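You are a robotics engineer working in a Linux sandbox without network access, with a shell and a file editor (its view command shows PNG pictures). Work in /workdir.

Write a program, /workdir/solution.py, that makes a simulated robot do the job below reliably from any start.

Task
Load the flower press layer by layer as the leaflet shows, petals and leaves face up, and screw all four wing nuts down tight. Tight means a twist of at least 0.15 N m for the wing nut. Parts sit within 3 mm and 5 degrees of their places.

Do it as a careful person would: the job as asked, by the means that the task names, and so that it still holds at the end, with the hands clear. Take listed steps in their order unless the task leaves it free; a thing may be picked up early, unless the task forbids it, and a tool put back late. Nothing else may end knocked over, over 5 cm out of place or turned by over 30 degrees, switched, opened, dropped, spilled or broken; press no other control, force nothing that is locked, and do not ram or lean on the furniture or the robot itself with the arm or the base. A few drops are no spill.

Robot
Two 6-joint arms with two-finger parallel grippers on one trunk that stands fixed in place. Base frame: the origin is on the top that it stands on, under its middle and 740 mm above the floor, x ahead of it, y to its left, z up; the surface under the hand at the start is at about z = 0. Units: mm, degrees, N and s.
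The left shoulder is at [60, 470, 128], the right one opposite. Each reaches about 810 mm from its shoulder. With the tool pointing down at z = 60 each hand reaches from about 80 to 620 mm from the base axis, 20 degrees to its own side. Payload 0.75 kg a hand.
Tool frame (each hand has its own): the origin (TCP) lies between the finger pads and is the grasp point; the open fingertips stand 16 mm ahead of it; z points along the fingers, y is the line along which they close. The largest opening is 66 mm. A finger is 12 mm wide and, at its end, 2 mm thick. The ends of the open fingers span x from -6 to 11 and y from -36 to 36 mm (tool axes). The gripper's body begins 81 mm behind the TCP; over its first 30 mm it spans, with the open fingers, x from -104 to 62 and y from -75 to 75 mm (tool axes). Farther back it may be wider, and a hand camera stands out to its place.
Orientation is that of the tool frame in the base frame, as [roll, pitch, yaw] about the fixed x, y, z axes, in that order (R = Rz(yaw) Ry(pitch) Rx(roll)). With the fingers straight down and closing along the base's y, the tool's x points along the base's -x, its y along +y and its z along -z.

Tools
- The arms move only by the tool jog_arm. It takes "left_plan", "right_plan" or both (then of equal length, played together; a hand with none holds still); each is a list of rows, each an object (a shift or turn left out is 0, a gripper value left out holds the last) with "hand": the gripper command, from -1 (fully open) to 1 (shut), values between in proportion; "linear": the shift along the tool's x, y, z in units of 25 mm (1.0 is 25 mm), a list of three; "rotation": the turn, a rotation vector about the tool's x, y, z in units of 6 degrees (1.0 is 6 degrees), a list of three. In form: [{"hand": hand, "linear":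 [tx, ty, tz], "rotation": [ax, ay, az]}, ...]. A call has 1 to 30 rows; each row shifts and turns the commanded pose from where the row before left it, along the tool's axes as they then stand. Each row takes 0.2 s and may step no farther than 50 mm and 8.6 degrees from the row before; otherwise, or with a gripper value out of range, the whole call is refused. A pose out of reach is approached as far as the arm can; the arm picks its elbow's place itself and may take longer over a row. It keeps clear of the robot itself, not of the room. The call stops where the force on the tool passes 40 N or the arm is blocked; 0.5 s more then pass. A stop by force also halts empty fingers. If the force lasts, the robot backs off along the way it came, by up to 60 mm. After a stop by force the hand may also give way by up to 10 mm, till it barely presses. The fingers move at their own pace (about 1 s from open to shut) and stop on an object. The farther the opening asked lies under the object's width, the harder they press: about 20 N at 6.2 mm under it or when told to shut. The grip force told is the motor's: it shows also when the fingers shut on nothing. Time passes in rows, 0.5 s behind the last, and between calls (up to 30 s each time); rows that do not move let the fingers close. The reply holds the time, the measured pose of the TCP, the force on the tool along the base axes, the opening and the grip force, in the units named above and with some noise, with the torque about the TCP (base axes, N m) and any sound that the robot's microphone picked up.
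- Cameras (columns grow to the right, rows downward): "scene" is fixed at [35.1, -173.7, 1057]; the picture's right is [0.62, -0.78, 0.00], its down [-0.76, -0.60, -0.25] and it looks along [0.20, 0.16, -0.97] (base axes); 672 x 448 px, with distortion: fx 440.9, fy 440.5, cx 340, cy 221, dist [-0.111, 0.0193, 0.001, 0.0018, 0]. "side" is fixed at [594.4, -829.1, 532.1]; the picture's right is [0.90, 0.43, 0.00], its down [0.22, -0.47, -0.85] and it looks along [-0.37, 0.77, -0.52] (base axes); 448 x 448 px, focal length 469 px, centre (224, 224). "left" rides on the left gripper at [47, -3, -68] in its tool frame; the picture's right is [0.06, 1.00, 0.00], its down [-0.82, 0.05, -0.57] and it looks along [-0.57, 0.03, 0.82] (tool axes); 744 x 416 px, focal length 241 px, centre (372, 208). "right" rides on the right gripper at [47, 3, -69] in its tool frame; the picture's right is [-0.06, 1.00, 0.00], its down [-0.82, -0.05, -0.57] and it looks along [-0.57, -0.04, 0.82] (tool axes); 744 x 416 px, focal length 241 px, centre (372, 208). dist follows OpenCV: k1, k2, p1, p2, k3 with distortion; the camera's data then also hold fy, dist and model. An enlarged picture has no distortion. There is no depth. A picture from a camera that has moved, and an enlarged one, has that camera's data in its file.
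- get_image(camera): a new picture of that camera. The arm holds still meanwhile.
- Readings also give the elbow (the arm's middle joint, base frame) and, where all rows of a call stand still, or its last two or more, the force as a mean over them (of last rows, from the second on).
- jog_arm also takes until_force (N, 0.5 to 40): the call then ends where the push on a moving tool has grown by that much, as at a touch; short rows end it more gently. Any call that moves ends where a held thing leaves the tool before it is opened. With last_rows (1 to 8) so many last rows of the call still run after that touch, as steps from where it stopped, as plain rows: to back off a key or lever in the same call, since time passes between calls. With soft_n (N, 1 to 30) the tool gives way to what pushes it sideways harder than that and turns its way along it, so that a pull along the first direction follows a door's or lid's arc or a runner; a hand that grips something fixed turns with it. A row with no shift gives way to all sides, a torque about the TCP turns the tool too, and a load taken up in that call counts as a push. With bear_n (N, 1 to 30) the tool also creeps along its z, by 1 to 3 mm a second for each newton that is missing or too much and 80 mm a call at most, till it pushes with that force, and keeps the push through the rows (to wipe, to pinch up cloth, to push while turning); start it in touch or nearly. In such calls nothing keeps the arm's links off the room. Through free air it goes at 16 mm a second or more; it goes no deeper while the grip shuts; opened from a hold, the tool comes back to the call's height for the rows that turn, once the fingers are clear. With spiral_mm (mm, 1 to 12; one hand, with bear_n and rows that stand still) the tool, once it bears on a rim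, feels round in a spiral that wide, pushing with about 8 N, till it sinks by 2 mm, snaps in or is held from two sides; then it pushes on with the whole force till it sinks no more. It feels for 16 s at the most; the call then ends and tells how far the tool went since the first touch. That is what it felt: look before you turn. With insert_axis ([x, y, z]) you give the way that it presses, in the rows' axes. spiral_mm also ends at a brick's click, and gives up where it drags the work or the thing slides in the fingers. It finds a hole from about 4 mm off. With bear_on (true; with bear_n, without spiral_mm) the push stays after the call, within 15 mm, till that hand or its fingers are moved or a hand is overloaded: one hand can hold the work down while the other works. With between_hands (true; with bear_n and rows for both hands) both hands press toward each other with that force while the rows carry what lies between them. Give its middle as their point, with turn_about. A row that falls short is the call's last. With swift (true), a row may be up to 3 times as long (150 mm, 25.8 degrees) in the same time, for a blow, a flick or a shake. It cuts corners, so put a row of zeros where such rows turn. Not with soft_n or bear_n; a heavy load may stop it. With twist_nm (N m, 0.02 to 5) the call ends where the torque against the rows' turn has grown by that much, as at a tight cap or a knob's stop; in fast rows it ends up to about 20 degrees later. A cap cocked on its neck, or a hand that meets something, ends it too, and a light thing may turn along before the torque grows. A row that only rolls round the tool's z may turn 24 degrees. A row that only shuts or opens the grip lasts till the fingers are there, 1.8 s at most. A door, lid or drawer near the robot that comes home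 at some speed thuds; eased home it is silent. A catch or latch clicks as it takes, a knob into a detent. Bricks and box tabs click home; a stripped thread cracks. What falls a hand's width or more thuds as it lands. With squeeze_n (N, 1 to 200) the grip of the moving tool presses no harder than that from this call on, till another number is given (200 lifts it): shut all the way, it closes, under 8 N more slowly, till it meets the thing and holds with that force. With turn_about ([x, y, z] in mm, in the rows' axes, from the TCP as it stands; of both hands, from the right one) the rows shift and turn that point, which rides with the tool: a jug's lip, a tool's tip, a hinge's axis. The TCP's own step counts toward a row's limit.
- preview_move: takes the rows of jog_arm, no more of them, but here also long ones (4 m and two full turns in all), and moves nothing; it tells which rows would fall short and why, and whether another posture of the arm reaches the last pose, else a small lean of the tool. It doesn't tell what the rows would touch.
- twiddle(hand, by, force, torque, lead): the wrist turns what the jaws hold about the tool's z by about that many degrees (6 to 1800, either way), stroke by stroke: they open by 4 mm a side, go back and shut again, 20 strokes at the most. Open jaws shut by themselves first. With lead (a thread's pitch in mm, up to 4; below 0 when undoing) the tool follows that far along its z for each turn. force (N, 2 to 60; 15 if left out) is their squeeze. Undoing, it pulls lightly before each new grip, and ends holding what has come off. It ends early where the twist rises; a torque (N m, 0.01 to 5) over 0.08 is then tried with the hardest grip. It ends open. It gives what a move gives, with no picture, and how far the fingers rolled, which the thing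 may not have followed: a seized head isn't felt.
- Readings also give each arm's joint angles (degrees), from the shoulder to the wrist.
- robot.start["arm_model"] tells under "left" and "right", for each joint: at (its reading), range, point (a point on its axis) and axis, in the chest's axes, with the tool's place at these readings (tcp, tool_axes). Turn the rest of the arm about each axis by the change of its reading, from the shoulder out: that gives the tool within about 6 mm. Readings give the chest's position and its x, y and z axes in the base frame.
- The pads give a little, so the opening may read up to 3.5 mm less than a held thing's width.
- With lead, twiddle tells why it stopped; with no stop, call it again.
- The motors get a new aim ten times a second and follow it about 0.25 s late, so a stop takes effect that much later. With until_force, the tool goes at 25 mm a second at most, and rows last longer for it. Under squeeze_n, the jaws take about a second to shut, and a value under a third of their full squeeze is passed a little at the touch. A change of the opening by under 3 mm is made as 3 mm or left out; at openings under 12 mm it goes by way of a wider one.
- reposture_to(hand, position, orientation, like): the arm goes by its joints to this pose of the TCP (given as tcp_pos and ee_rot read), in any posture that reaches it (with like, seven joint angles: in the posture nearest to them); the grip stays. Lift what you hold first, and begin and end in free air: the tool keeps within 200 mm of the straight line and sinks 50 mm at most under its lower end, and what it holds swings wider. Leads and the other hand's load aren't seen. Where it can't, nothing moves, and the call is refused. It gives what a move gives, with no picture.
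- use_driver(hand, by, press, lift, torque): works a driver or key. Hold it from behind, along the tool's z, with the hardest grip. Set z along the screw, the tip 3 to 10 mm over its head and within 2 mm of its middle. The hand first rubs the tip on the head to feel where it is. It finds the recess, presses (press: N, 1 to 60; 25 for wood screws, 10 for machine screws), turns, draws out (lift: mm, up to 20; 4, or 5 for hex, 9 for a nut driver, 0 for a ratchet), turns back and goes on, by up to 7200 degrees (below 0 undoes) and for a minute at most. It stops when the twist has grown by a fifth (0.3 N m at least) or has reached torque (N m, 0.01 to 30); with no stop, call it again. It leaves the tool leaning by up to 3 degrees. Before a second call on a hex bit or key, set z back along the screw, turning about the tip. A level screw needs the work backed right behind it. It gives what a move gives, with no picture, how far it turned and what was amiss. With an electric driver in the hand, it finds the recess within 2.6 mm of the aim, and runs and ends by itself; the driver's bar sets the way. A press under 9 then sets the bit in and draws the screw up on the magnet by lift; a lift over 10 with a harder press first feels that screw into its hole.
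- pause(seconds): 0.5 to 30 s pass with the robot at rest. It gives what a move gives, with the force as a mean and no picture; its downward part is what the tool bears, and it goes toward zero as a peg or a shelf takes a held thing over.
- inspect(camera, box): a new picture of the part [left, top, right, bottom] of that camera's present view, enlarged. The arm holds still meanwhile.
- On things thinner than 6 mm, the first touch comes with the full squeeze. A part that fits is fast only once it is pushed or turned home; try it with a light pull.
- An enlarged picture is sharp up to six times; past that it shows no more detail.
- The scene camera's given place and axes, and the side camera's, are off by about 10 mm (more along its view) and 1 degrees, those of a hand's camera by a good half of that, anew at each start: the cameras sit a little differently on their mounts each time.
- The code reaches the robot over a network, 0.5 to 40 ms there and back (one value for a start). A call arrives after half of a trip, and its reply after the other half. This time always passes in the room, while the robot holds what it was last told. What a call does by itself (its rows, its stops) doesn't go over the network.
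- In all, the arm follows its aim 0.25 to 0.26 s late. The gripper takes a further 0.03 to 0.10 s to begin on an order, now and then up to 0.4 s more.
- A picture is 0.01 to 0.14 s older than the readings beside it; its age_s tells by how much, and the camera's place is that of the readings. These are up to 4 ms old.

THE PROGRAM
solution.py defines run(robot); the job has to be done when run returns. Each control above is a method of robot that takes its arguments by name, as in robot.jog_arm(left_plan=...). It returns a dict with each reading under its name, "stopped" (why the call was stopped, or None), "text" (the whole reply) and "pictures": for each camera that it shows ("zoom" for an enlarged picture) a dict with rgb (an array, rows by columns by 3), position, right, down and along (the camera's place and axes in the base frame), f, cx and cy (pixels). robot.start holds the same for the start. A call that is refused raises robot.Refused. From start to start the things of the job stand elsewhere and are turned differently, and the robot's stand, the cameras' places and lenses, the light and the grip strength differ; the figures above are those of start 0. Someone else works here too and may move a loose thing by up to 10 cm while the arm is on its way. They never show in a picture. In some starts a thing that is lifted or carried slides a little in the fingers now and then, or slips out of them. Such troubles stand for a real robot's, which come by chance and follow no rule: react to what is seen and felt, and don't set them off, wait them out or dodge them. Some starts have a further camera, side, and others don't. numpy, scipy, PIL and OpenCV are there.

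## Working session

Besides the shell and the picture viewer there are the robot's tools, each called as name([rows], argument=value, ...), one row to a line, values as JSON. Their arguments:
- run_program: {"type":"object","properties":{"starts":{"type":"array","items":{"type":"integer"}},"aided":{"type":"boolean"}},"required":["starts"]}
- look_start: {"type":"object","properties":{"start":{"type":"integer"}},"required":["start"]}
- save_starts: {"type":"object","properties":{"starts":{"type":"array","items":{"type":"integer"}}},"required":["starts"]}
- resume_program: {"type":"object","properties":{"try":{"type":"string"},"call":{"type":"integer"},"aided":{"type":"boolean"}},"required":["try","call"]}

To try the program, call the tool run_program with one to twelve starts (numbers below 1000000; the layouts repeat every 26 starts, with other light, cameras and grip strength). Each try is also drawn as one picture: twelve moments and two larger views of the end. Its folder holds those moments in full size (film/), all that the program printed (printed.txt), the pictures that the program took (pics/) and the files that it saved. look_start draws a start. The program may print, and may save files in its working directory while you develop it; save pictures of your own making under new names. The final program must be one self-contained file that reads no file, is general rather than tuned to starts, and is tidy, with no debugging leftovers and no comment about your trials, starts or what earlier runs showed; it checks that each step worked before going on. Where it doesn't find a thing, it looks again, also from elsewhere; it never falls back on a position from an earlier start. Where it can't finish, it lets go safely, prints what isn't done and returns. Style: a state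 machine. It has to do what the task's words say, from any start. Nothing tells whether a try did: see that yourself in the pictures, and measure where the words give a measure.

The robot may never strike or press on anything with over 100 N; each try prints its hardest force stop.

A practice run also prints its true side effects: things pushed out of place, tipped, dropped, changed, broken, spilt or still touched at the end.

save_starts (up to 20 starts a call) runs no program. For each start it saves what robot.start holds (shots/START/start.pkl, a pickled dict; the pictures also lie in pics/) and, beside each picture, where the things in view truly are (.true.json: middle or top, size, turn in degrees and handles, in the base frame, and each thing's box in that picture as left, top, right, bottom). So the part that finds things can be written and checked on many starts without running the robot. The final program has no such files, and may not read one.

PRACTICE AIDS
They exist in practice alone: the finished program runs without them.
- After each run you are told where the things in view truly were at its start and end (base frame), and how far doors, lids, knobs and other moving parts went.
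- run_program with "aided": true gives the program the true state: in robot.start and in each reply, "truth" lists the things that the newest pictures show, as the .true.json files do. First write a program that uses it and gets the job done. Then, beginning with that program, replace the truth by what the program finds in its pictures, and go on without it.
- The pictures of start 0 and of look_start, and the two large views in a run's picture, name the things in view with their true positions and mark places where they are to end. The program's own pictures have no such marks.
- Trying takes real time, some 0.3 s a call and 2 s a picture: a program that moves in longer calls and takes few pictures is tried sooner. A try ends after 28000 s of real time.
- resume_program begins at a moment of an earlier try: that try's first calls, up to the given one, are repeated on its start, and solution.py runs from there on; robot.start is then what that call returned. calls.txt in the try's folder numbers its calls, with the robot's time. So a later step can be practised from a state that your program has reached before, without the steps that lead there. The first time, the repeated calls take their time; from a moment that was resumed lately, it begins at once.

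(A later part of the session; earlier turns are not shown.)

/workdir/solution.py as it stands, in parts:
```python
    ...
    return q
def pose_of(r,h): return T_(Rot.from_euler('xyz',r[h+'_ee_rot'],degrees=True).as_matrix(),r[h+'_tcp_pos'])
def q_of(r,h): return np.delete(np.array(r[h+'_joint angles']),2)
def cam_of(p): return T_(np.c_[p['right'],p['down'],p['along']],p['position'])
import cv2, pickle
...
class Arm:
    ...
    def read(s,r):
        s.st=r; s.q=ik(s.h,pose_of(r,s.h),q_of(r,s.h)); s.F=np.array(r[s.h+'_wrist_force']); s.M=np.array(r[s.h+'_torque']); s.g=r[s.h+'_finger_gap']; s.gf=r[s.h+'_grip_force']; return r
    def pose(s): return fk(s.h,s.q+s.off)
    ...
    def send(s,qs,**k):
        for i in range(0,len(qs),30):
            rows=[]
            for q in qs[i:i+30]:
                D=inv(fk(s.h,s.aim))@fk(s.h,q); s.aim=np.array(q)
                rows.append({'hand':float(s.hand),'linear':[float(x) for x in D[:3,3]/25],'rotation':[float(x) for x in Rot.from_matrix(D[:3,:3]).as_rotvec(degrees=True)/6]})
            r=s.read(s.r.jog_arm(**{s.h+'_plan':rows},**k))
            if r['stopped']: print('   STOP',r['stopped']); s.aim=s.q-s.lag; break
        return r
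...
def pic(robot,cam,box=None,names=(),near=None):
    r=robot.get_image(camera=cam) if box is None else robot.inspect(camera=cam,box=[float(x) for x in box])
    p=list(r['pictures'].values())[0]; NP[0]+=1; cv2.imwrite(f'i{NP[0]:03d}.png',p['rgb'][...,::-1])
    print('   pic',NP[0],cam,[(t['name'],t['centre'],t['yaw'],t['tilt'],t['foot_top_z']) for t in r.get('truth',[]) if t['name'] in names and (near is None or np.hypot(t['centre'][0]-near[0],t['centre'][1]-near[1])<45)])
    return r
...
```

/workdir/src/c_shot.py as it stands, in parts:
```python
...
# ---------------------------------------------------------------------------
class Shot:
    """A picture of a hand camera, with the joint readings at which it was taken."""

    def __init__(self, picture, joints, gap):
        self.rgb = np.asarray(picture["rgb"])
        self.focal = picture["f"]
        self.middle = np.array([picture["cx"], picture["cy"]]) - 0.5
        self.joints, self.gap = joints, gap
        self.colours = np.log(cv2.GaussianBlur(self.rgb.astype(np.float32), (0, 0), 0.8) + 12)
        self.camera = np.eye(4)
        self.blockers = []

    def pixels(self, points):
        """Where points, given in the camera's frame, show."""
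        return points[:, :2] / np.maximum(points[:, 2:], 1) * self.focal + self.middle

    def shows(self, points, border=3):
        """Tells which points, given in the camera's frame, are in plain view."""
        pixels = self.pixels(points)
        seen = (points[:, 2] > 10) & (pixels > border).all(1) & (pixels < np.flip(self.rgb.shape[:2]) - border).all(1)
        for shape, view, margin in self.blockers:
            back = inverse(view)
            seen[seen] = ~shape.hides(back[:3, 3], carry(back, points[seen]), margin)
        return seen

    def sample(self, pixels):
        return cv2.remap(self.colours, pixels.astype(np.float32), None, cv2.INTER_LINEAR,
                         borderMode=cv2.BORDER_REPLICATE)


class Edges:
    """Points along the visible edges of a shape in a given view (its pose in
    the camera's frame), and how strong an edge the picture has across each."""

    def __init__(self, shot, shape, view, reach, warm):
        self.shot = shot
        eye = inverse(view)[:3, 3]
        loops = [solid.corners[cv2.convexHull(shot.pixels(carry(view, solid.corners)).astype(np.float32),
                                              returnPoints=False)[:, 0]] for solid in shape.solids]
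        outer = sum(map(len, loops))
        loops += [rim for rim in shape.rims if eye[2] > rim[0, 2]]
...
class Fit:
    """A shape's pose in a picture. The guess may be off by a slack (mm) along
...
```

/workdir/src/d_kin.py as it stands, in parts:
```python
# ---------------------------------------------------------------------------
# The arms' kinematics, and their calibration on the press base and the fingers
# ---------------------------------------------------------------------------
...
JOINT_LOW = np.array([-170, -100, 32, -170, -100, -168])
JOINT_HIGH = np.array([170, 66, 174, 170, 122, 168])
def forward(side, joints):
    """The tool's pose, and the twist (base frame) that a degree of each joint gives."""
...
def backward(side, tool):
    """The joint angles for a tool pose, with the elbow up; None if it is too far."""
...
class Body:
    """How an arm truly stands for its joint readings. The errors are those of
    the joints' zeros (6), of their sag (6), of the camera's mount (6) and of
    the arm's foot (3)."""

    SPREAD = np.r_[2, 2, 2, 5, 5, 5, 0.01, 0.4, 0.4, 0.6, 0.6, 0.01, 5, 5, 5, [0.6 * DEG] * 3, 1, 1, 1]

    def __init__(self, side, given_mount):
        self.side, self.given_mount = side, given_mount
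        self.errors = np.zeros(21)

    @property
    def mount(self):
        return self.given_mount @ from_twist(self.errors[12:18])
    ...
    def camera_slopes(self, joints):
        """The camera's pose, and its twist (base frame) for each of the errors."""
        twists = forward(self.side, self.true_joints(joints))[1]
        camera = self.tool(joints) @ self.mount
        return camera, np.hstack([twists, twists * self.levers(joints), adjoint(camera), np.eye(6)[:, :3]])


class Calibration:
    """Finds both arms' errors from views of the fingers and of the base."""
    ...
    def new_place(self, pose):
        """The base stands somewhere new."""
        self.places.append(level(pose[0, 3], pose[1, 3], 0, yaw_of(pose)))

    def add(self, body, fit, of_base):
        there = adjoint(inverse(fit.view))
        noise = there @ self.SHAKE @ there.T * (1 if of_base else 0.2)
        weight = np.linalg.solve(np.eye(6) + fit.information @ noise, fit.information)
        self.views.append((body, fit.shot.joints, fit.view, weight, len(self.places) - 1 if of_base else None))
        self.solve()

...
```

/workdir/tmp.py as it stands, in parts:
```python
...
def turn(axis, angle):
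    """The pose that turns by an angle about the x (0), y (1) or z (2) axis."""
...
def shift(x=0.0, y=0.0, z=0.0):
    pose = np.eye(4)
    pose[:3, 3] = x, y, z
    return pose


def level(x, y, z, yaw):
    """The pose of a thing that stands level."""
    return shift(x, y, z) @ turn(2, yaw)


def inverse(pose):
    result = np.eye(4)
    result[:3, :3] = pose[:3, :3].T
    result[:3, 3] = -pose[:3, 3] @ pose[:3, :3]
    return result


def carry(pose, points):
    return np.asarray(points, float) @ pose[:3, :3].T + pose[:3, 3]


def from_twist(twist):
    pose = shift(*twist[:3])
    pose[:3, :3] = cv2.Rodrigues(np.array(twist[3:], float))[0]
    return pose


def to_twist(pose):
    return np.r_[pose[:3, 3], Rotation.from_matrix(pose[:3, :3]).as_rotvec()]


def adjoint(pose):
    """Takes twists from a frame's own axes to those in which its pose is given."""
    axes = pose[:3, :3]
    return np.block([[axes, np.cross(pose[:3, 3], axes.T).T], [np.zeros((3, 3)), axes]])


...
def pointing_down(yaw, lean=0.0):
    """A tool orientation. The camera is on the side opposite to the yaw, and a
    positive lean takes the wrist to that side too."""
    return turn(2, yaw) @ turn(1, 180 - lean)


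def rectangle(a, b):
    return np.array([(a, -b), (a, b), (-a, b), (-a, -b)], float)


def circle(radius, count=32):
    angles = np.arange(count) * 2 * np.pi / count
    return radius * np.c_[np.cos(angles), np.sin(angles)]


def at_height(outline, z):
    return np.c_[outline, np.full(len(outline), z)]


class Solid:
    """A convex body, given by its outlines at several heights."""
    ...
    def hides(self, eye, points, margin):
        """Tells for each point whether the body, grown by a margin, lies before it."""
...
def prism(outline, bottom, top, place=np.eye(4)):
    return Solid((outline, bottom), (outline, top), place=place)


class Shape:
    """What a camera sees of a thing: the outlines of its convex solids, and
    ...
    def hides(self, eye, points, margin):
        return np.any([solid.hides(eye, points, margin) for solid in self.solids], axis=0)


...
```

View /workdir/v/a.png

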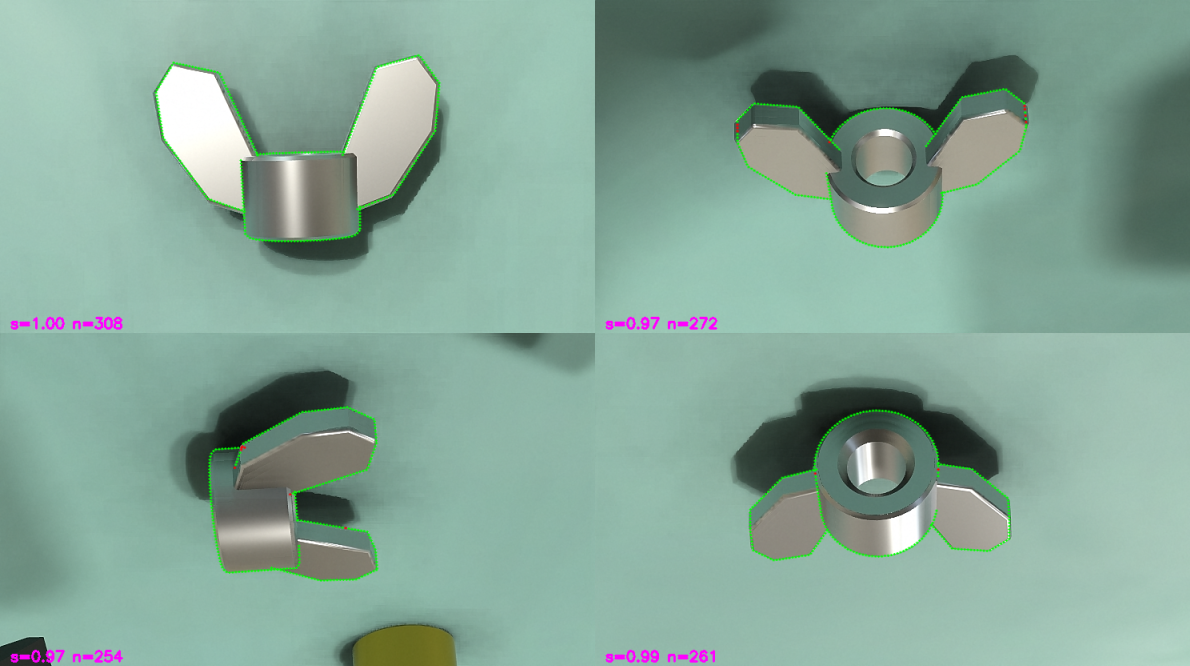

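```bash
cd /workdir; cat > src/b_things.py <<'E'


# ---------------------------------------------------------------------------
# The parts of the press, each with its origin under its middle, and the hand
# ---------------------------------------------------------------------------
STUDS = rectangle(62, 28)
STUD_TOP = 73.3
BASE_TOP = 22.2
BOARD_THICKNESS = 13.0
COLLAR_HEIGHT = 9.0
PLANK = rectangle(75, 41)
SHEET = np.array([(73, -11), (73, 11), (54, 30), (-54, 30),
                  (-73, 11), (-73, -11), (-54, -30), (54, -30)], float)
WING = np.array([(6.3, 2.8), (11.2, 4.5), (16, 11.3), (16.35, 16.2), (14, 19), (9.2, 18), (5.1, 8.9)])
OPEN = 66.0
FINGERTIP = 16.0


def ring(radius, height, bevel=0.35):
    return Solid((circle(radius - bevel), 0), (circle(radius), bevel),
                 (circle(radius), height - bevel), (circle(radius - bevel), height))


def stud(place, bottom):
    return Solid((circle(3, 16), bottom), (circle(3, 16), STUD_TOP - 1.7), (circle(2.05, 16), STUD_TOP),
                 place=shift(*place))


def sheet(thickness):
    return Shape([prism(SHEET, 0, thickness)], [(SHEET, thickness)])


BASE = Shape([prism(PLANK, 0, 8.7), prism(PLANK, 8.7, BASE_TOP)] + [stud(place, BASE_TOP) for place in STUDS],
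             [(PLANK, BASE_TOP)])
BOARD = Shape([prism(PLANK, 0, BOARD_THICKNESS),
               Solid((circle(8), 19.5), (circle(13), 24.5), (circle(13), 34.5), (circle(8.5), 38.5))],
              [(PLANK, BOARD_THICKNESS)])
COLLAR = Shape([ring(9, COLLAR_HEIGHT)], [(circle(8.65), COLLAR_HEIGHT), (circle(4.5), COLLAR_HEIGHT)])
NUT = Shape([ring(7.05, 9.1)] + [prism(WING, -1.45, 1.45, turn(2, side) @ turn(0, 90)) for side in (0, 180)])


def fingers(gap, with_roots=False):
    """The fingers in the tool's frame."""
    def section(back, front, inner, outer, side):
        return np.array([(x, side * (gap / 2 + y)) for x in (back, front) for y in (inner, outer)])

    solids = [Solid((section(-1.0, 8.8, 0, 1.8, side), FINGERTIP), (section(-17.7, 15.1, 4.3, 29.5, side), -30))
              for side in (1, -1)]
    if with_roots:
        solids += [prism(section(-30, 20, 6, 120, side), -58, -27) for side in (1, -1)]
    return Shape(solids)
E
python - <<'E'
s=open('/workdir/src/c_shot.py').read()
a=s.index("class Shot"); b=s.index("class Edges")
s=s[:a]+'''class Shot:
    """A picture of a hand camera, with the joint readings at which it was taken."""

    def __init__(self, picture, joints, camera):
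        self.rgb = np.asarray(picture["rgb"])
        self.focal = picture["f"]
        self.middle = np.array([picture["cx"], picture["cy"]]) - 0.5
        self.joints, self.camera = joints, camera
        self.colours = np.log(cv2.GaussianBlur(self.rgb.astype(np.float32), (0, 0), 0.8) + 12)
        self.clear = np.zeros(self.rgb.shape[:2], np.uint8)
        self.clear[3:-3, 3:-3] = 1

    def pixels(self, points):
        """Where points, given in the camera's frame, show."""
        return points[:, :2] / np.maximum(points[:, 2:], 1) * self.focal + self.middle

    def silhouette(self, shape, pose, margin=0):
        mask = np.zeros_like(self.clear)
        view = inverse(self.camera) @ pose
        for solid in shape.solids:
            hull = cv2.convexHull(np.rint(self.pixels(carry(view, solid.corners))).astype(np.int32))
            cv2.fillConvexPoly(mask, hull, 1)
            if margin:
                cv2.polylines(mask, [hull], True, 1, 2 * int(margin) + 1)
        return mask

    def cover(self, shape, pose, margin):
        """Leaves out what a thing in the foreground hides."""
        self.clear &= 1 - self.silhouette(shape, pose, 2 + margin * self.focal / 100)

    def sample(self, pixels, image=None):
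        return cv2.remap(self.colours if image is None else image, pixels.astype(np.float32), None,
                         cv2.INTER_LINEAR, borderMode=cv2.BORDER_REPLICATE)

    def shows(self, points):
        """Tells which points, given in the camera's frame, are in plain view."""
        size = self.clear.shape
        pixels = np.rint(np.clip(self.pixels(points), 0, (size[1] - 1, size[0] - 1))).astype(int)
        return (points[:, 2] > 10) & (self.clear[pixels[:, 1], pixels[:, 0]] > 0)


'''+s[b:]
s=s.replace("        seen[seen] = ~shape.hides","        seen[seen] = ~shape.hides")
open('/workdir/src/c_shot.py','w').write(s)
s=open('/workdir/src/d_kin.py').read()
s=s.replace("[0.6 * DEG] * 3, 1, 1, 1]","[0.6 * DEG] * 3, 1.5, 1.5, 1]")
open('/workdir/src/d_kin.py','w').write(s)
E
cat > src/e_arm.py <<'E'


# ---------------------------------------------------------------------------
# Moving an arm and looking with its camera
# ---------------------------------------------------------------------------
class Trouble(Exception):
    """A step did not work."""


def camera_of(picture):
    pose = shift(*picture["position"])
    pose[:3, :3] = Rotation.from_matrix(np.c_[picture["right"], picture["down"], picture["along"]]).as_matrix()
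    return pose


def eased(count):
    """Shares of a way, row by row, that begin and end gently."""
    share = np.arange(1, count + 1) / count
    return share ** 2 * (3 - 2 * share)


class Arm:
    """One arm. Its aim is the joint angles last commanded. The joints trail the
    aim by a lag, which is steady as long as the tool keeps going down; so every
    exact move comes from above."""

    APPROACH = (0.6, 1, 1, 0.65, 0.35, 0.15, 0.04, 0, 0)
    USUAL_LAG = np.array([0, 0.5, 0, 0, 0.2, 0])

    def __init__(self, robot, side):
        self.robot, self.side = robot, side
        self.opening = OPEN
        self.lag = self.USUAL_LAG
        self.read(robot.start)
        self.aim, self.aim_known = self.joints - self.lag, False
        picture = robot.get_image(camera=side)["pictures"][side]
        self.body = Body(side, inverse(forward(side, self.joints)[0]) @ camera_of(picture))
        self.lens = picture["f"], np.array([picture["cx"], picture["cy"]]), np.flip(picture["rgb"].shape[:2])

    def read(self, reply):
        told = shift(*reply[self.side + "_tcp_pos"])
        told[:3, :3] = Rotation.from_euler("xyz", reply[self.side + "_ee_rot"], degrees=True).as_matrix()
        self.joints = backward(self.side, told)
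        if self.joints is None:
            self.joints = np.delete(reply[self.side + "_joint angles"], 2)
        self.gap = reply[self.side + "_finger_gap"]
        self.force = np.array(reply[self.side + "_wrist_force"])
        self.torque = np.array(reply[self.side + "_torque"])

    @property
    def tool(self):
        return self.body.tool(self.joints)

    @property
    def goal(self):
        return self.body.tool(self.aim + self.lag)

    def solve(self, tool, bend=0):
        """The readings for a tool pose; None where the arm cannot take it with
        so many degrees of elbow to spare."""
        joints = self.body.joints(tool)
        if joints is None or (joints < JOINT_LOW + [0, 0, bend, 0, 0, 0]).any() or (joints > JOINT_HIGH).any():
            return None
        return joints

    def need(self, tool):
        joints = self.solve(tool)
        if joints is None:
            raise Trouble(f"the {self.side} arm cannot reach {np.rint(tool[:3, 3])}")
        return joints

    def send(self, aims, **options):
        """Plays joint aims, a row for each. Returns why the arm stopped short, or None."""
        rows = []
        for aim in aims:
            whole = to_twist(inverse(forward(self.side, self.aim)[0]) @ forward(self.side, aim)[0])
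            only_roll = abs(aim - self.aim)[:5].max() < 1e-9
            count = 1 + int(max(np.linalg.norm(whole[:3]) / 46, np.linalg.norm(whole[3:]) / DEG / (23 if only_roll else 8.2)))
            for joints in np.linspace(self.aim, aim, count + 1)[1:]:
                step = to_twist(inverse(forward(self.side, self.aim)[0]) @ forward(self.side, joints)[0])
                rows.append({"hand": float(1 - 2 * self.opening / OPEN), "linear": (step[:3] / 25).round(6).tolist(),
                             "rotation": (step[3:] / DEG / 6).round(6).tolist()})
                self.aim = joints
        for first in range(0, len(rows), 30):
            reply = self.robot.jog_arm(**{self.side + "_plan": rows[first:first + 30]}, **options)
            self.read(reply)
            if reply["stopped"] or abs(self.joints - self.aim).max() > 6:
                self.aim, self.aim_known = self.joints, False
                return reply["stopped"] or "the arm fell short"
        return None

    def play(self, aims):
        stopped = self.send(aims)
        if stopped:
            raise Trouble(stopped)

    def renew_aim(self):
        """A stop leaves the commanded pose uncertain; in free air it is set anew."""
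        if not self.aim_known:
            told = forward(self.side, self.aim)[0]
            try:
                self.read(self.robot.reposture_to(
                    hand=self.side, position=told[:3, 3].tolist(), like=np.insert(self.aim, 2, 0).tolist(),
                    orientation=Rotation.from_matrix(told[:3, :3]).as_euler("xyz", degrees=True).tolist()))
                self.aim_known = True
            except self.robot.Refused:
                pass

    def line(self, tool, pace):
        """Aims along a straight line to a tool pose, at about so many mm a row."""
        first = self.goal
        way, swing = tool[:3, 3] - first[:3, 3], to_twist(inverse(first) @ tool) * [0, 0, 0, 1, 1, 1]
        count = 3 + int(max(np.linalg.norm(way) / pace, np.linalg.norm(swing) / DEG / 5))
        aims = []
        for share in eased(count):
            joints = self.body.joints(shift(*way * share) @ first @ from_twist(swing * share))
            if joints is None or joints[2] < JOINT_LOW[2] - 8:
                break
            aims.append(joints - self.lag)
        return aims or [self.aim]

    def rise(self, height, pace=25):
        """Lifts the tool straight up to a height, or as far as the arm allows."""
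        if self.tool[2, 3] < height - 15:
            self.play(self.line(shift(z=height + 8 - self.goal[2, 3]) @ self.goal, pace))
        self.renew_aim()

    def swing(self, joints, rest=0):
        """Goes by the joints, which bows the way upward and outward."""
        target = joints - self.lag
        poses = [forward(self.side, aim)[0] for aim in np.linspace(self.aim, target, 7)]
        steps = np.array([to_twist(inverse(a) @ b) for a, b in zip(poses, poses[1:])])
        count = 3 + int(6 * max(np.linalg.norm(steps[:, :3], axis=1).max() / 30,
                                np.linalg.norm(steps[:, 3:], axis=1).max() / DEG / 5.4))
        legs = 1 + count // 28
        for end in np.linspace(self.aim, target, legs + 1)[1:]:
            aims = self.aim + np.outer(eased(min(28, count // legs + 2 * (legs > 1))), end - self.aim)
            self.play(list(aims) + [end] * (rest if np.allclose(end, target) else 0))

    def travel(self, tool, height):
        """Goes to a tool pose, over all things lower than a height, and comes to rest."""
        joints = self.need(tool)
        self.rise(height)
        self.lag = self.USUAL_LAG
        above = self.body.joints(shift(z=max(0, height + 8 - tool[2, 3])) @ tool)
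        if above is None or above[2] < JOINT_LOW[2] - 8:
            above = joints - [0, (height + 8 - tool[2, 3]) / 9, 0, 0, 0, 0]
        if abs(above - joints).max() > 0.5:
            self.swing(above)
        self.swing(joints, rest=2)

    def settle(self, tool, tolerance=0.7, tries=6):
        """Comes down to a tool pose again and again, learning the lag, till it is there."""
        joints = self.need(tool)
        above = self.solve(shift(z=32) @ tool)
        lift = np.array([0, -3.4, 0, 0, 0, 0]) if above is None else above - joints
        for attempt in range(tries):
            self.play([joints - self.lag + lift * share for share in self.APPROACH])
            lag, miss = self.joints - self.aim, self.tool[:3, 3] - tool[:3, 3]
            if np.hypot(*miss[:2]) < tolerance and abs(miss[2]) < 3:
                break
            self.lag = self.lag + (lag - self.lag) * (0.5 if attempt else 0.8)
        self.lag = lag

    def lower(self, tool, pace=9, **options):
        """Goes on down to a tool pose. Returns why it stopped short, or None."""
        aims = self.line(tool, pace)
        return self.send(aims + aims[-1:], **options)

    def grip(self, opening, **options):
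        self.opening = opening
        return self.send([self.aim], **options)

    def shoot(self, points=None, box=None):
        """A picture: the whole view, a box of it, or the part around some points."""
        focal, middle, size = self.lens
        if points is not None:
            seen = carry(inverse(self.tool @ self.body.mount), points)
            pixels = np.clip(seen[:, :2] / np.maximum(seen[:, 2:], 20) * focal + middle, 0, size)
            half = np.clip(max(np.ptp(pixels, axis=0) / size), 1 / 6, 1) * size / 2
            centre = np.clip((pixels.min(0) + pixels.max(0)) / 2, half, size - half)
            box = np.r_[centre - half, centre + half] if half[0] < 0.45 * size[0] else None
        if box is None:
            picture = self.robot.get_image(camera=self.side)["pictures"][self.side]
        else:
            picture = self.robot.inspect(camera=self.side, box=[float(v) for v in box])["pictures"]["zoom"]
        joints = backward(self.side, camera_of(picture) @ inverse(self.body.given_mount))
        self.joints = self.joints if joints is None else joints
        shot = Shot(picture, self.joints, self.tool @ self.body.mount)
        shot.cover(fingers(self.gap, True), self.tool, 1)
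        return shot

    def viewpoint(self, point, yaw, lean, distance):
        """The tool pose that has a point in the middle of the camera's free field."""
        tool = pointing_down(yaw, lean)
        return shift(*(point - carry(tool @ self.body.mount, np.array([0, -0.45, 0.893]) * distance))) @ tool
E
sed -i 's/JOINT_LOW = .*/JOINT_LOW = np.array([-170, -60, 30, -130, 14, -166])/; s/JOINT_HIGH = .*/JOINT_HIGH = np.array([170, 66, 170, 130, 122, 166])/' src/d_kin.py
cat > dev/c1.py <<'E'
import pickle
def run(robot):
    arms={s:Arm(robot,s) for s in('left','right')}; cal=Calibration([a.body for a in arms.values()]); out={'survey':[],'finger':[],'base':[]}
    t=[x for x in robot.start['truth'] if x['name']=='press base'][0]; cal.new_place(level(*t['centre'][:2],0,t['yaw']))
    def park(a): a.travel(shift(290,(520 if a.side=='left' else -520),260)@pointing_down(0),200)
    for a in arms.values(): park(a)
    for a in arms.values():
        sg=1 if a.side=='left' else -1
        a.grip(40); s=a.shoot(box=[272,104,472,216]); s.clear[3:-3,3:-3]=1
        f=Fit(s,fingers(a.gap),a.tool,10,0,(8,8,.6,.6)); f=Fit(s,fingers(a.gap),f.pose,2,0,(8,8,.6,.6)); out['finger'].append(f); print('finger',round(f.score,2))
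        if f.score>.8: cal.add(a.body,f,False)
        a.grip(66)
        for x,lean in ((130,-6),(290,2),(450,16)):
            a.travel(a.viewpoint(np.array([x,sg*230,0]),0,lean,400),200)
            for box in ([110,0,396,160],[348,0,634,160]):
                s=a.shoot(box=box); s.side=a.side; out['survey'].append(s)
        for k in range(7):
            B=cal.places[0]; c=carry(B,[0,0,30]); best=None
            for yaw,lean,d in itertools.product(range(-180,180,30),(-10,5,20,35),(230,320,420)):
                T=a.viewpoint(c,yaw,lean,d); q=a.solve(T,8)
                if q is None or T[2,3]<130 or abs(q[3])>70: continue
                P=carry(T,[(x,y,-90) for x in(-104,62) for y in(-75,75)])
                if P[:,0].max()>500 or P[:,0].min()<70: continue
                if k==0: gain=-d-abs(yaw)*3-abs(lean-5)*3
                else:
                    cam,J=a.body.camera_slopes(q); i=21*cal.bodies.index(a.body); Jf=np.zeros((6,len(cal.covariance))); Jf[:,i:i+21]=adjoint(inverse(B))@J; Jf[[0,1,5],-3+np.arange(3)]=-1
                    N=np.diag([.3*d/230]*3+[.1*DEG*d/230]*3)**2; gain=np.linalg.slogdet(np.eye(6)+np.linalg.solve(N,Jf@cal.covariance@Jf.T))[1]
                if best is None or gain>best[0]: best=gain,T,(yaw,lean,d)
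            a.travel(best[1],130); m=35 if k<2 else 12
            s=a.shoot(carry(B,np.vstack([at_height(rectangle(75+m,41+m),0),at_height(STUDS,80)])))
            if k<2: f=Fit(s,BASE,B,30,8,(20,10,4,8),True); f=Fit(s,BASE,f.pose,4,2,(20,10,4,8))
            else: f=Fit(s,BASE,B,6,2,(6,4,1.5,2))
            f.side=a.side; out['base'].append(f)
            if f.score>.75: cal.add(a.body,f,True)
        park(a)
    print([round(float(f.score),2) for f in out['base']],np.round(cal.misfits))
    for f in out['finger']+out['base']: f.shot.colours=None; f.edges=None
    for s in out['survey']: s.colours=None
    out=dict(survey=[vars(s) for s in out['survey']],base=[dict(vars(f),shot=vars(f.shot)) for f in out['base']],finger=[dict(vars(f),shot=vars(f.shot)) for f in out['finger']],bodies={h:vars(a.body) for h,a in arms.items()},place=cal.places[0])
    pickle.dump(out,open('data.pkl','wb'))
E
cat src/[a-e]_*.py dev/c1.py > solution.py
```

```text
(no output)
```

run_program(starts=[5,9], aided=true)

```text
start 5: the program crashed; ended at 21 s after 18 calls; force stops 0; side effects: none; picture: runs/016_start5/film.png
truly, at the start (base frame, mm): press base middle [443.0, -244.0, 37.0], turned 3.0 degrees; press card middle [193.0, 207.0, 18.0], turned -16.0 degrees; blotter middle [386.0, 249.0, 17.0], turned -16.0 degrees; press card middle [216.0, 294.0, 18.0], turned -15.0 degrees; blotter middle [432.0, 423.0, 17.0], turned -13.0 degrees; press card middle [239.0, 381.0, 18.0], turned -13.0 degrees; blotter middle [363.0, 162.0, 17.0], turned -13.0 degrees; press card middle [262.0, 468.0, 18.0], turned -16.0 degrees; press pad middle [409.0, 336.0, 19.0], turned -15.0 degrees; top board middle [429.0, -409.0, 19.0], turned -156.0 degrees;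 collar middle [417.0, -157.0, 5.0], turned -44.0 degrees; collar middle [274.0, 35.0, 5.0], turned -128.0 degrees; collar middle [350.0, 2.0, 5.0], turned -132.0 degrees; collar middle [293.0, -238.0, 5.0], turned 154.0 degrees; wing nut middle [415.0, -94.0, 7.0], turned 150.0 degrees; wing nut middle [273.0, -196.0, 7.0], turned -178.0 degrees
truly, at the end (base frame, mm): press base middle [443.0, -244.0, 37.0], turned 3.0 degrees; press card middle [193.0, 207.0, 18.0], turned -16.0 degrees; blotter middle [386.0, 249.0, 17.0], turned -16.0 degrees; press card middle [216.0, 294.0, 18.0], turned -15.0 degrees; blotter middle [432.0, 423.0, 17.0], turned -13.0 degrees; press card middle [239.0, 381.0, 18.0], turned -13.0 degrees; blotter middle [363.0, 162.0, 17.0], turned -13.0 degrees; press card middle [262.0, 468.0, 18.0], turned -16.0 degrees; press pad middle [409.0, 336.0, 19.0], turned -15.0 degrees; top board middle [429.0, -409.0, 19.0], turned -156.0 degrees; collar middle [417.0, -157.0, 5.0], turned -44.0 degrees; collar middle [274.0, 35.0, 5.0], turned -128.0 degrees; collar middle [350.0, 2.0, 5.0], turned -132.0 degrees; collar middle [293.0, -238.0, 5.0], turned 154.0 degrees; wing nut middle [415.0, -94.0, 7.0], turned 150.0 degrees; wing nut middle [273.0, -196.0, 7.0], turned -178.0 degrees
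finger 1.0
Traceback (most recent call last):
  File "solution.py", line 699, in run
    a.travel(best[1],130); m=35 if k<2 else 12
             ~~~~^^^
TypeError: 'NoneType' object is not subscriptable

start 9: the program ran to its end; ended at 147 s after 71 calls; force stops 0; side effects: none; picture: runs/016_start9/film.png
truly, at the start (base frame, mm): press base middle [279.0, -42.0, 37.0], turned 86.0 degrees; press card middle [237.0, 100.0, 18.0], turned 7.0 degrees; blotter middle [398.0, 215.0, 17.0], turned 7.0 degrees; press card middle [224.0, 189.0, 18.0], turned 8.0 degrees; blotter middle [372.0, 393.0, 17.0], turned 10.0 degrees; press card middle [211.0, 278.0, 18.0], turned 10.0 degrees; blotter middle [411.0, 125.0, 17.0], turned 10.0 degrees; press card middle [198.0, 367.0, 18.0], turned 7.0 degrees; press pad middle [385.0, 304.0, 19.0], turned 8.0 degrees; top board middle [456.0, -251.0, 19.0], turned -74.0 degrees; collar middle [96.0, -283.0, 5.0], turned 150.0 degrees; collar middle [418.0, 23.0, 5.0], turned -57.0 degrees; collar middle [269.0, -362.0, 5.0], turned -107.0 degrees; collar middle [485.0, -392.0, 5.0], turned 99.0 degrees; wing nut middle [438.0, -73.0, 7.0], turned 159.0 degrees; wing nut middle [339.0, -213.0, 7.0], turned -79.0 degrees
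truly, at the end (base frame, mm): press base middle [279.0, -42.0, 37.0], turned 86.0 degrees; press card middle [237.0, 100.0, 18.0], turned 7.0 degrees; blotter middle [398.0, 215.0, 17.0], turned 7.0 degrees; press card middle [224.0, 189.0, 18.0], turned 8.0 degrees; blotter middle [372.0, 393.0, 17.0], turned 10.0 degrees; press card middle [211.0, 278.0, 18.0], turned 10.0 degrees; blotter middle [411.0, 125.0, 17.0], turned 10.0 degrees; press card middle [198.0, 367.0, 18.0], turned 7.0 degrees; press pad middle [385.0, 304.0, 19.0], turned 8.0 degrees; top board middle [456.0, -251.0, 19.0], turned -74.0 degrees; collar middle [96.0, -283.0, 5.0], turned 150.0 degrees; collar middle [418.0, 23.0, 5.0], turned -57.0 degrees; collar middle [269.0, -362.0, 5.0], turned -107.0 degrees; collar middle [485.0, -392.0, 5.0], turned 99.0 degrees; wing nut middle [438.0, -73.0, 7.0], turned 159.0 degrees; wing nut middle [339.0, -213.0, 7.0], turned -79.0 degrees
finger 1.0
finger 1.0
[0.96, 0.94, 0.97, 0.98, 0.85, 0.93, 0.97, 0.88, 0.7, 0.93, 0.9, 0.89, 0.85, 0.77] [14.  2.  2.  4.  2.  4.  4.  1.  8.  5.  1.  4.  3.  2. 15.]
```

```bash
cd /workdir; ls; ls src dev runs; wc -l src/*; cat src/a_geometry.py src/b_things.py
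```

```text
a2.py
a3.py
dev
lay.py
mont.py
pics
runs
shots
solution.py
src
start0
t1.py
t2.py
t3.py
t4.py
t5.py
t6.py
t7.py
t8.py
t9.py
tmp.py
tr.py
v
dev:
base0.py
bot1.py
c1.py
e1.py
e2.py
e3.py
e4.py
e5.py
f1.py
f2.py
f3.py
f4.py
f4b.py
kin.py
m.py
ov.py
plot.py
vis0.py
x.py

runs:
002_start1
004_start0
005_start0
006_start0
006_start8
006_start9
007_start0
008_start0
008_start8
009_start0
010_start0
011_start0
011_start8
012_start0
013_start0
014_start0
015_start0
016_start5
016_start9

src:
a_geometry.py
b_things.py
c_shot.py
d_kin.py
e_arm.py
  135 src/a_geometry.py
   51 src/b_things.py
  158 src/c_shot.py
  130 src/d_kin.py
  196 src/e_arm.py
  670 total
import itertools

import cv2
import numpy as np
from scipy.spatial import ConvexHull
from scipy.spatial.transform import Rotation

cv2.setNumThreads(1)

# ---------------------------------------------------------------------------
# Geometry. Poses are 4 x 4 matrices; lengths are in mm, angles in degrees.
# A twist is a shift followed by a rotation vector in radians.
# ---------------------------------------------------------------------------
UP = np.array([0.0, 0.0, 1.0])
DEG = np.pi / 180


def turn(axis, angle):
    """The pose that turns by an angle about the x (0), y (1) or z (2) axis."""
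    c, s = np.cos(angle * DEG), np.sin(angle * DEG)
    i, j = (axis + 1) % 3, (axis + 2) % 3
    pose = np.eye(4)
    pose[i, i], pose[i, j], pose[j, i], pose[j, j] = c, -s, s, c
    return pose


def shift(x=0.0, y=0.0, z=0.0):
    pose = np.eye(4)
    pose[:3, 3] = x, y, z
    return pose


def level(x, y, z, yaw):
    """The pose of a thing that stands level."""
    return shift(x, y, z) @ turn(2, yaw)


def inverse(pose):
    result = np.eye(4)
    result[:3, :3] = pose[:3, :3].T
    result[:3, 3] = -pose[:3, 3] @ pose[:3, :3]
    return result


def carry(pose, points):
    return np.asarray(points, float) @ pose[:3, :3].T + pose[:3, 3]


def from_twist(twist):
    pose = shift(*twist[:3])
    pose[:3, :3] = cv2.Rodrigues(np.array(twist[3:], float))[0]
    return pose


def to_twist(pose):
    return np.r_[pose[:3, 3], Rotation.from_matrix(pose[:3, :3]).as_rotvec()]


def adjoint(pose):
    """Takes twists from a frame's own axes to those in which its pose is given."""
    axes = pose[:3, :3]
    return np.block([[axes, np.cross(pose[:3, 3], axes.T).T], [np.zeros((3, 3)), axes]])


def yaw_of(pose):
    return np.arctan2(pose[1, 0], pose[0, 0]) / DEG


def tilt_of(pose):
    return np.arccos(np.clip(pose[2, 2], -1, 1)) / DEG


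def wrap(angle, period=360.0):
    return (angle + period / 2) % period - period / 2


def apart(a, b):
    """The horizontal distance between two poses or points."""
    a, b = (p[:2, 3] if np.ndim(p) == 2 else np.asarray(p)[:2] for p in (a, b))
    return np.hypot(*(a - b))


def pointing_down(yaw, lean=0.0):
    """A tool orientation. The camera is on the side opposite to the yaw, and a
    positive lean takes the wrist to that side too."""
    return turn(2, yaw) @ turn(1, 180 - lean)


def rectangle(a, b):
    return np.array([(a, -b), (a, b), (-a, b), (-a, -b)], float)


def circle(radius, count=32):
    angles = np.arange(count) * 2 * np.pi / count
    return radius * np.c_[np.cos(angles), np.sin(angles)]


def at_height(outline, z):
    return np.c_[outline, np.full(len(outline), z)]


class Solid:
    """A convex body, given by its outlines at several heights."""

    def __init__(self, *layers, place=np.eye(4)):
        corners = carry(place, np.vstack([at_height(*layer) for layer in layers]))
        hull = ConvexHull(corners)
        self.corners = corners[hull.vertices]
        self.planes = np.unique(hull.equations.round(5), axis=0)

    def hides(self, eye, points, margin):
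        """Tells for each point whether the body, grown by a margin, lies before it."""
        near = self.planes[:, :3] @ eye + self.planes[:, 3] - margin
        far = points @ self.planes[:, :3].T + self.planes[:, 3] - margin
        crossing = near / np.where(near == far, 1e-9, near - far)
        enter = np.where((near > 0) & (far <= 0), crossing, 0).max(1)
        leave = np.where((near <= 0) & (far > 0), crossing, 1).min(1)
        return (enter < leave) & ~((near > 0) & (far > 0)).any(1)


def prism(outline, bottom, top, place=np.eye(4)):
    return Solid((outline, bottom), (outline, top), place=place)


class Shape:
    """What a camera sees of a thing: the outlines of its convex solids, and
    rims (outline, height), which show from above."""

    def __init__(self, solids, rims=()):
        self.solids = solids
        self.rims = [at_height(*rim) for rim in rims]
        self.corners = np.vstack([solid.corners for solid in solids])

    def hides(self, eye, points, margin):
        return np.any([solid.hides(eye, points, margin) for solid in self.solids], axis=0)


# ---------------------------------------------------------------------------
# The parts of the press, each with its origin under its middle, and the hand
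# ---------------------------------------------------------------------------
STUDS = rectangle(62, 28)
STUD_TOP = 73.3
BASE_TOP = 22.2
BOARD_THICKNESS = 13.0
COLLAR_HEIGHT = 9.0
PLANK = rectangle(75, 41)
SHEET = np.array([(73, -11), (73, 11), (54, 30), (-54, 30),
                  (-73, 11), (-73, -11), (-54, -30), (54, -30)], float)
WING = np.array([(6.3, 2.8), (11.2, 4.5), (16, 11.3), (16.35, 16.2), (14, 19), (9.2, 18), (5.1, 8.9)])
OPEN = 66.0
FINGERTIP = 16.0


def ring(radius, height, bevel=0.35):
    return Solid((circle(radius - bevel), 0), (circle(radius), bevel),
                 (circle(radius), height - bevel), (circle(radius - bevel), height))


def stud(place, bottom):
    return Solid((circle(3, 16), bottom), (circle(3, 16), STUD_TOP - 1.7), (circle(2.05, 16), STUD_TOP),
                 place=shift(*place))


def sheet(thickness):
    return Shape([prism(SHEET, 0, thickness)], [(SHEET, thickness)])


BASE = Shape([prism(PLANK, 0, 8.7), prism(PLANK, 8.7, BASE_TOP)] + [stud(place, BASE_TOP) for place in STUDS],
             [(PLANK, BASE_TOP)])
BOARD = Shape([prism(PLANK, 0, BOARD_THICKNESS),
               Solid((circle(8), 19.5), (circle(13), 24.5), (circle(13), 34.5), (circle(8.5), 38.5))],
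              [(PLANK, BOARD_THICKNESS)])
COLLAR = Shape([ring(9, COLLAR_HEIGHT)], [(circle(8.65), COLLAR_HEIGHT), (circle(4.5), COLLAR_HEIGHT)])
NUT = Shape([ring(7.05, 9.1)] + [prism(WING, -1.45, 1.45, turn(2, side) @ turn(0, 90)) for side in (0, 180)])


def fingers(gap, with_roots=False):
    """The fingers in the tool's frame."""
    def section(back, front, inner, outer, side):
        return np.array([(x, side * (gap / 2 + y)) for x in (back, front) for y in (inner, outer)])

    solids = [Solid((section(-1.0, 8.8, 0, 1.8, side), FINGERTIP), (section(-17.7, 15.1, 4.3, 29.5, side), -30))
              for side in (1, -1)]
    if with_roots:
        solids += [prism(section(-30, 20, 6, 120, side), -58, -27) for side in (1, -1)]
    return Shape(solids)
```

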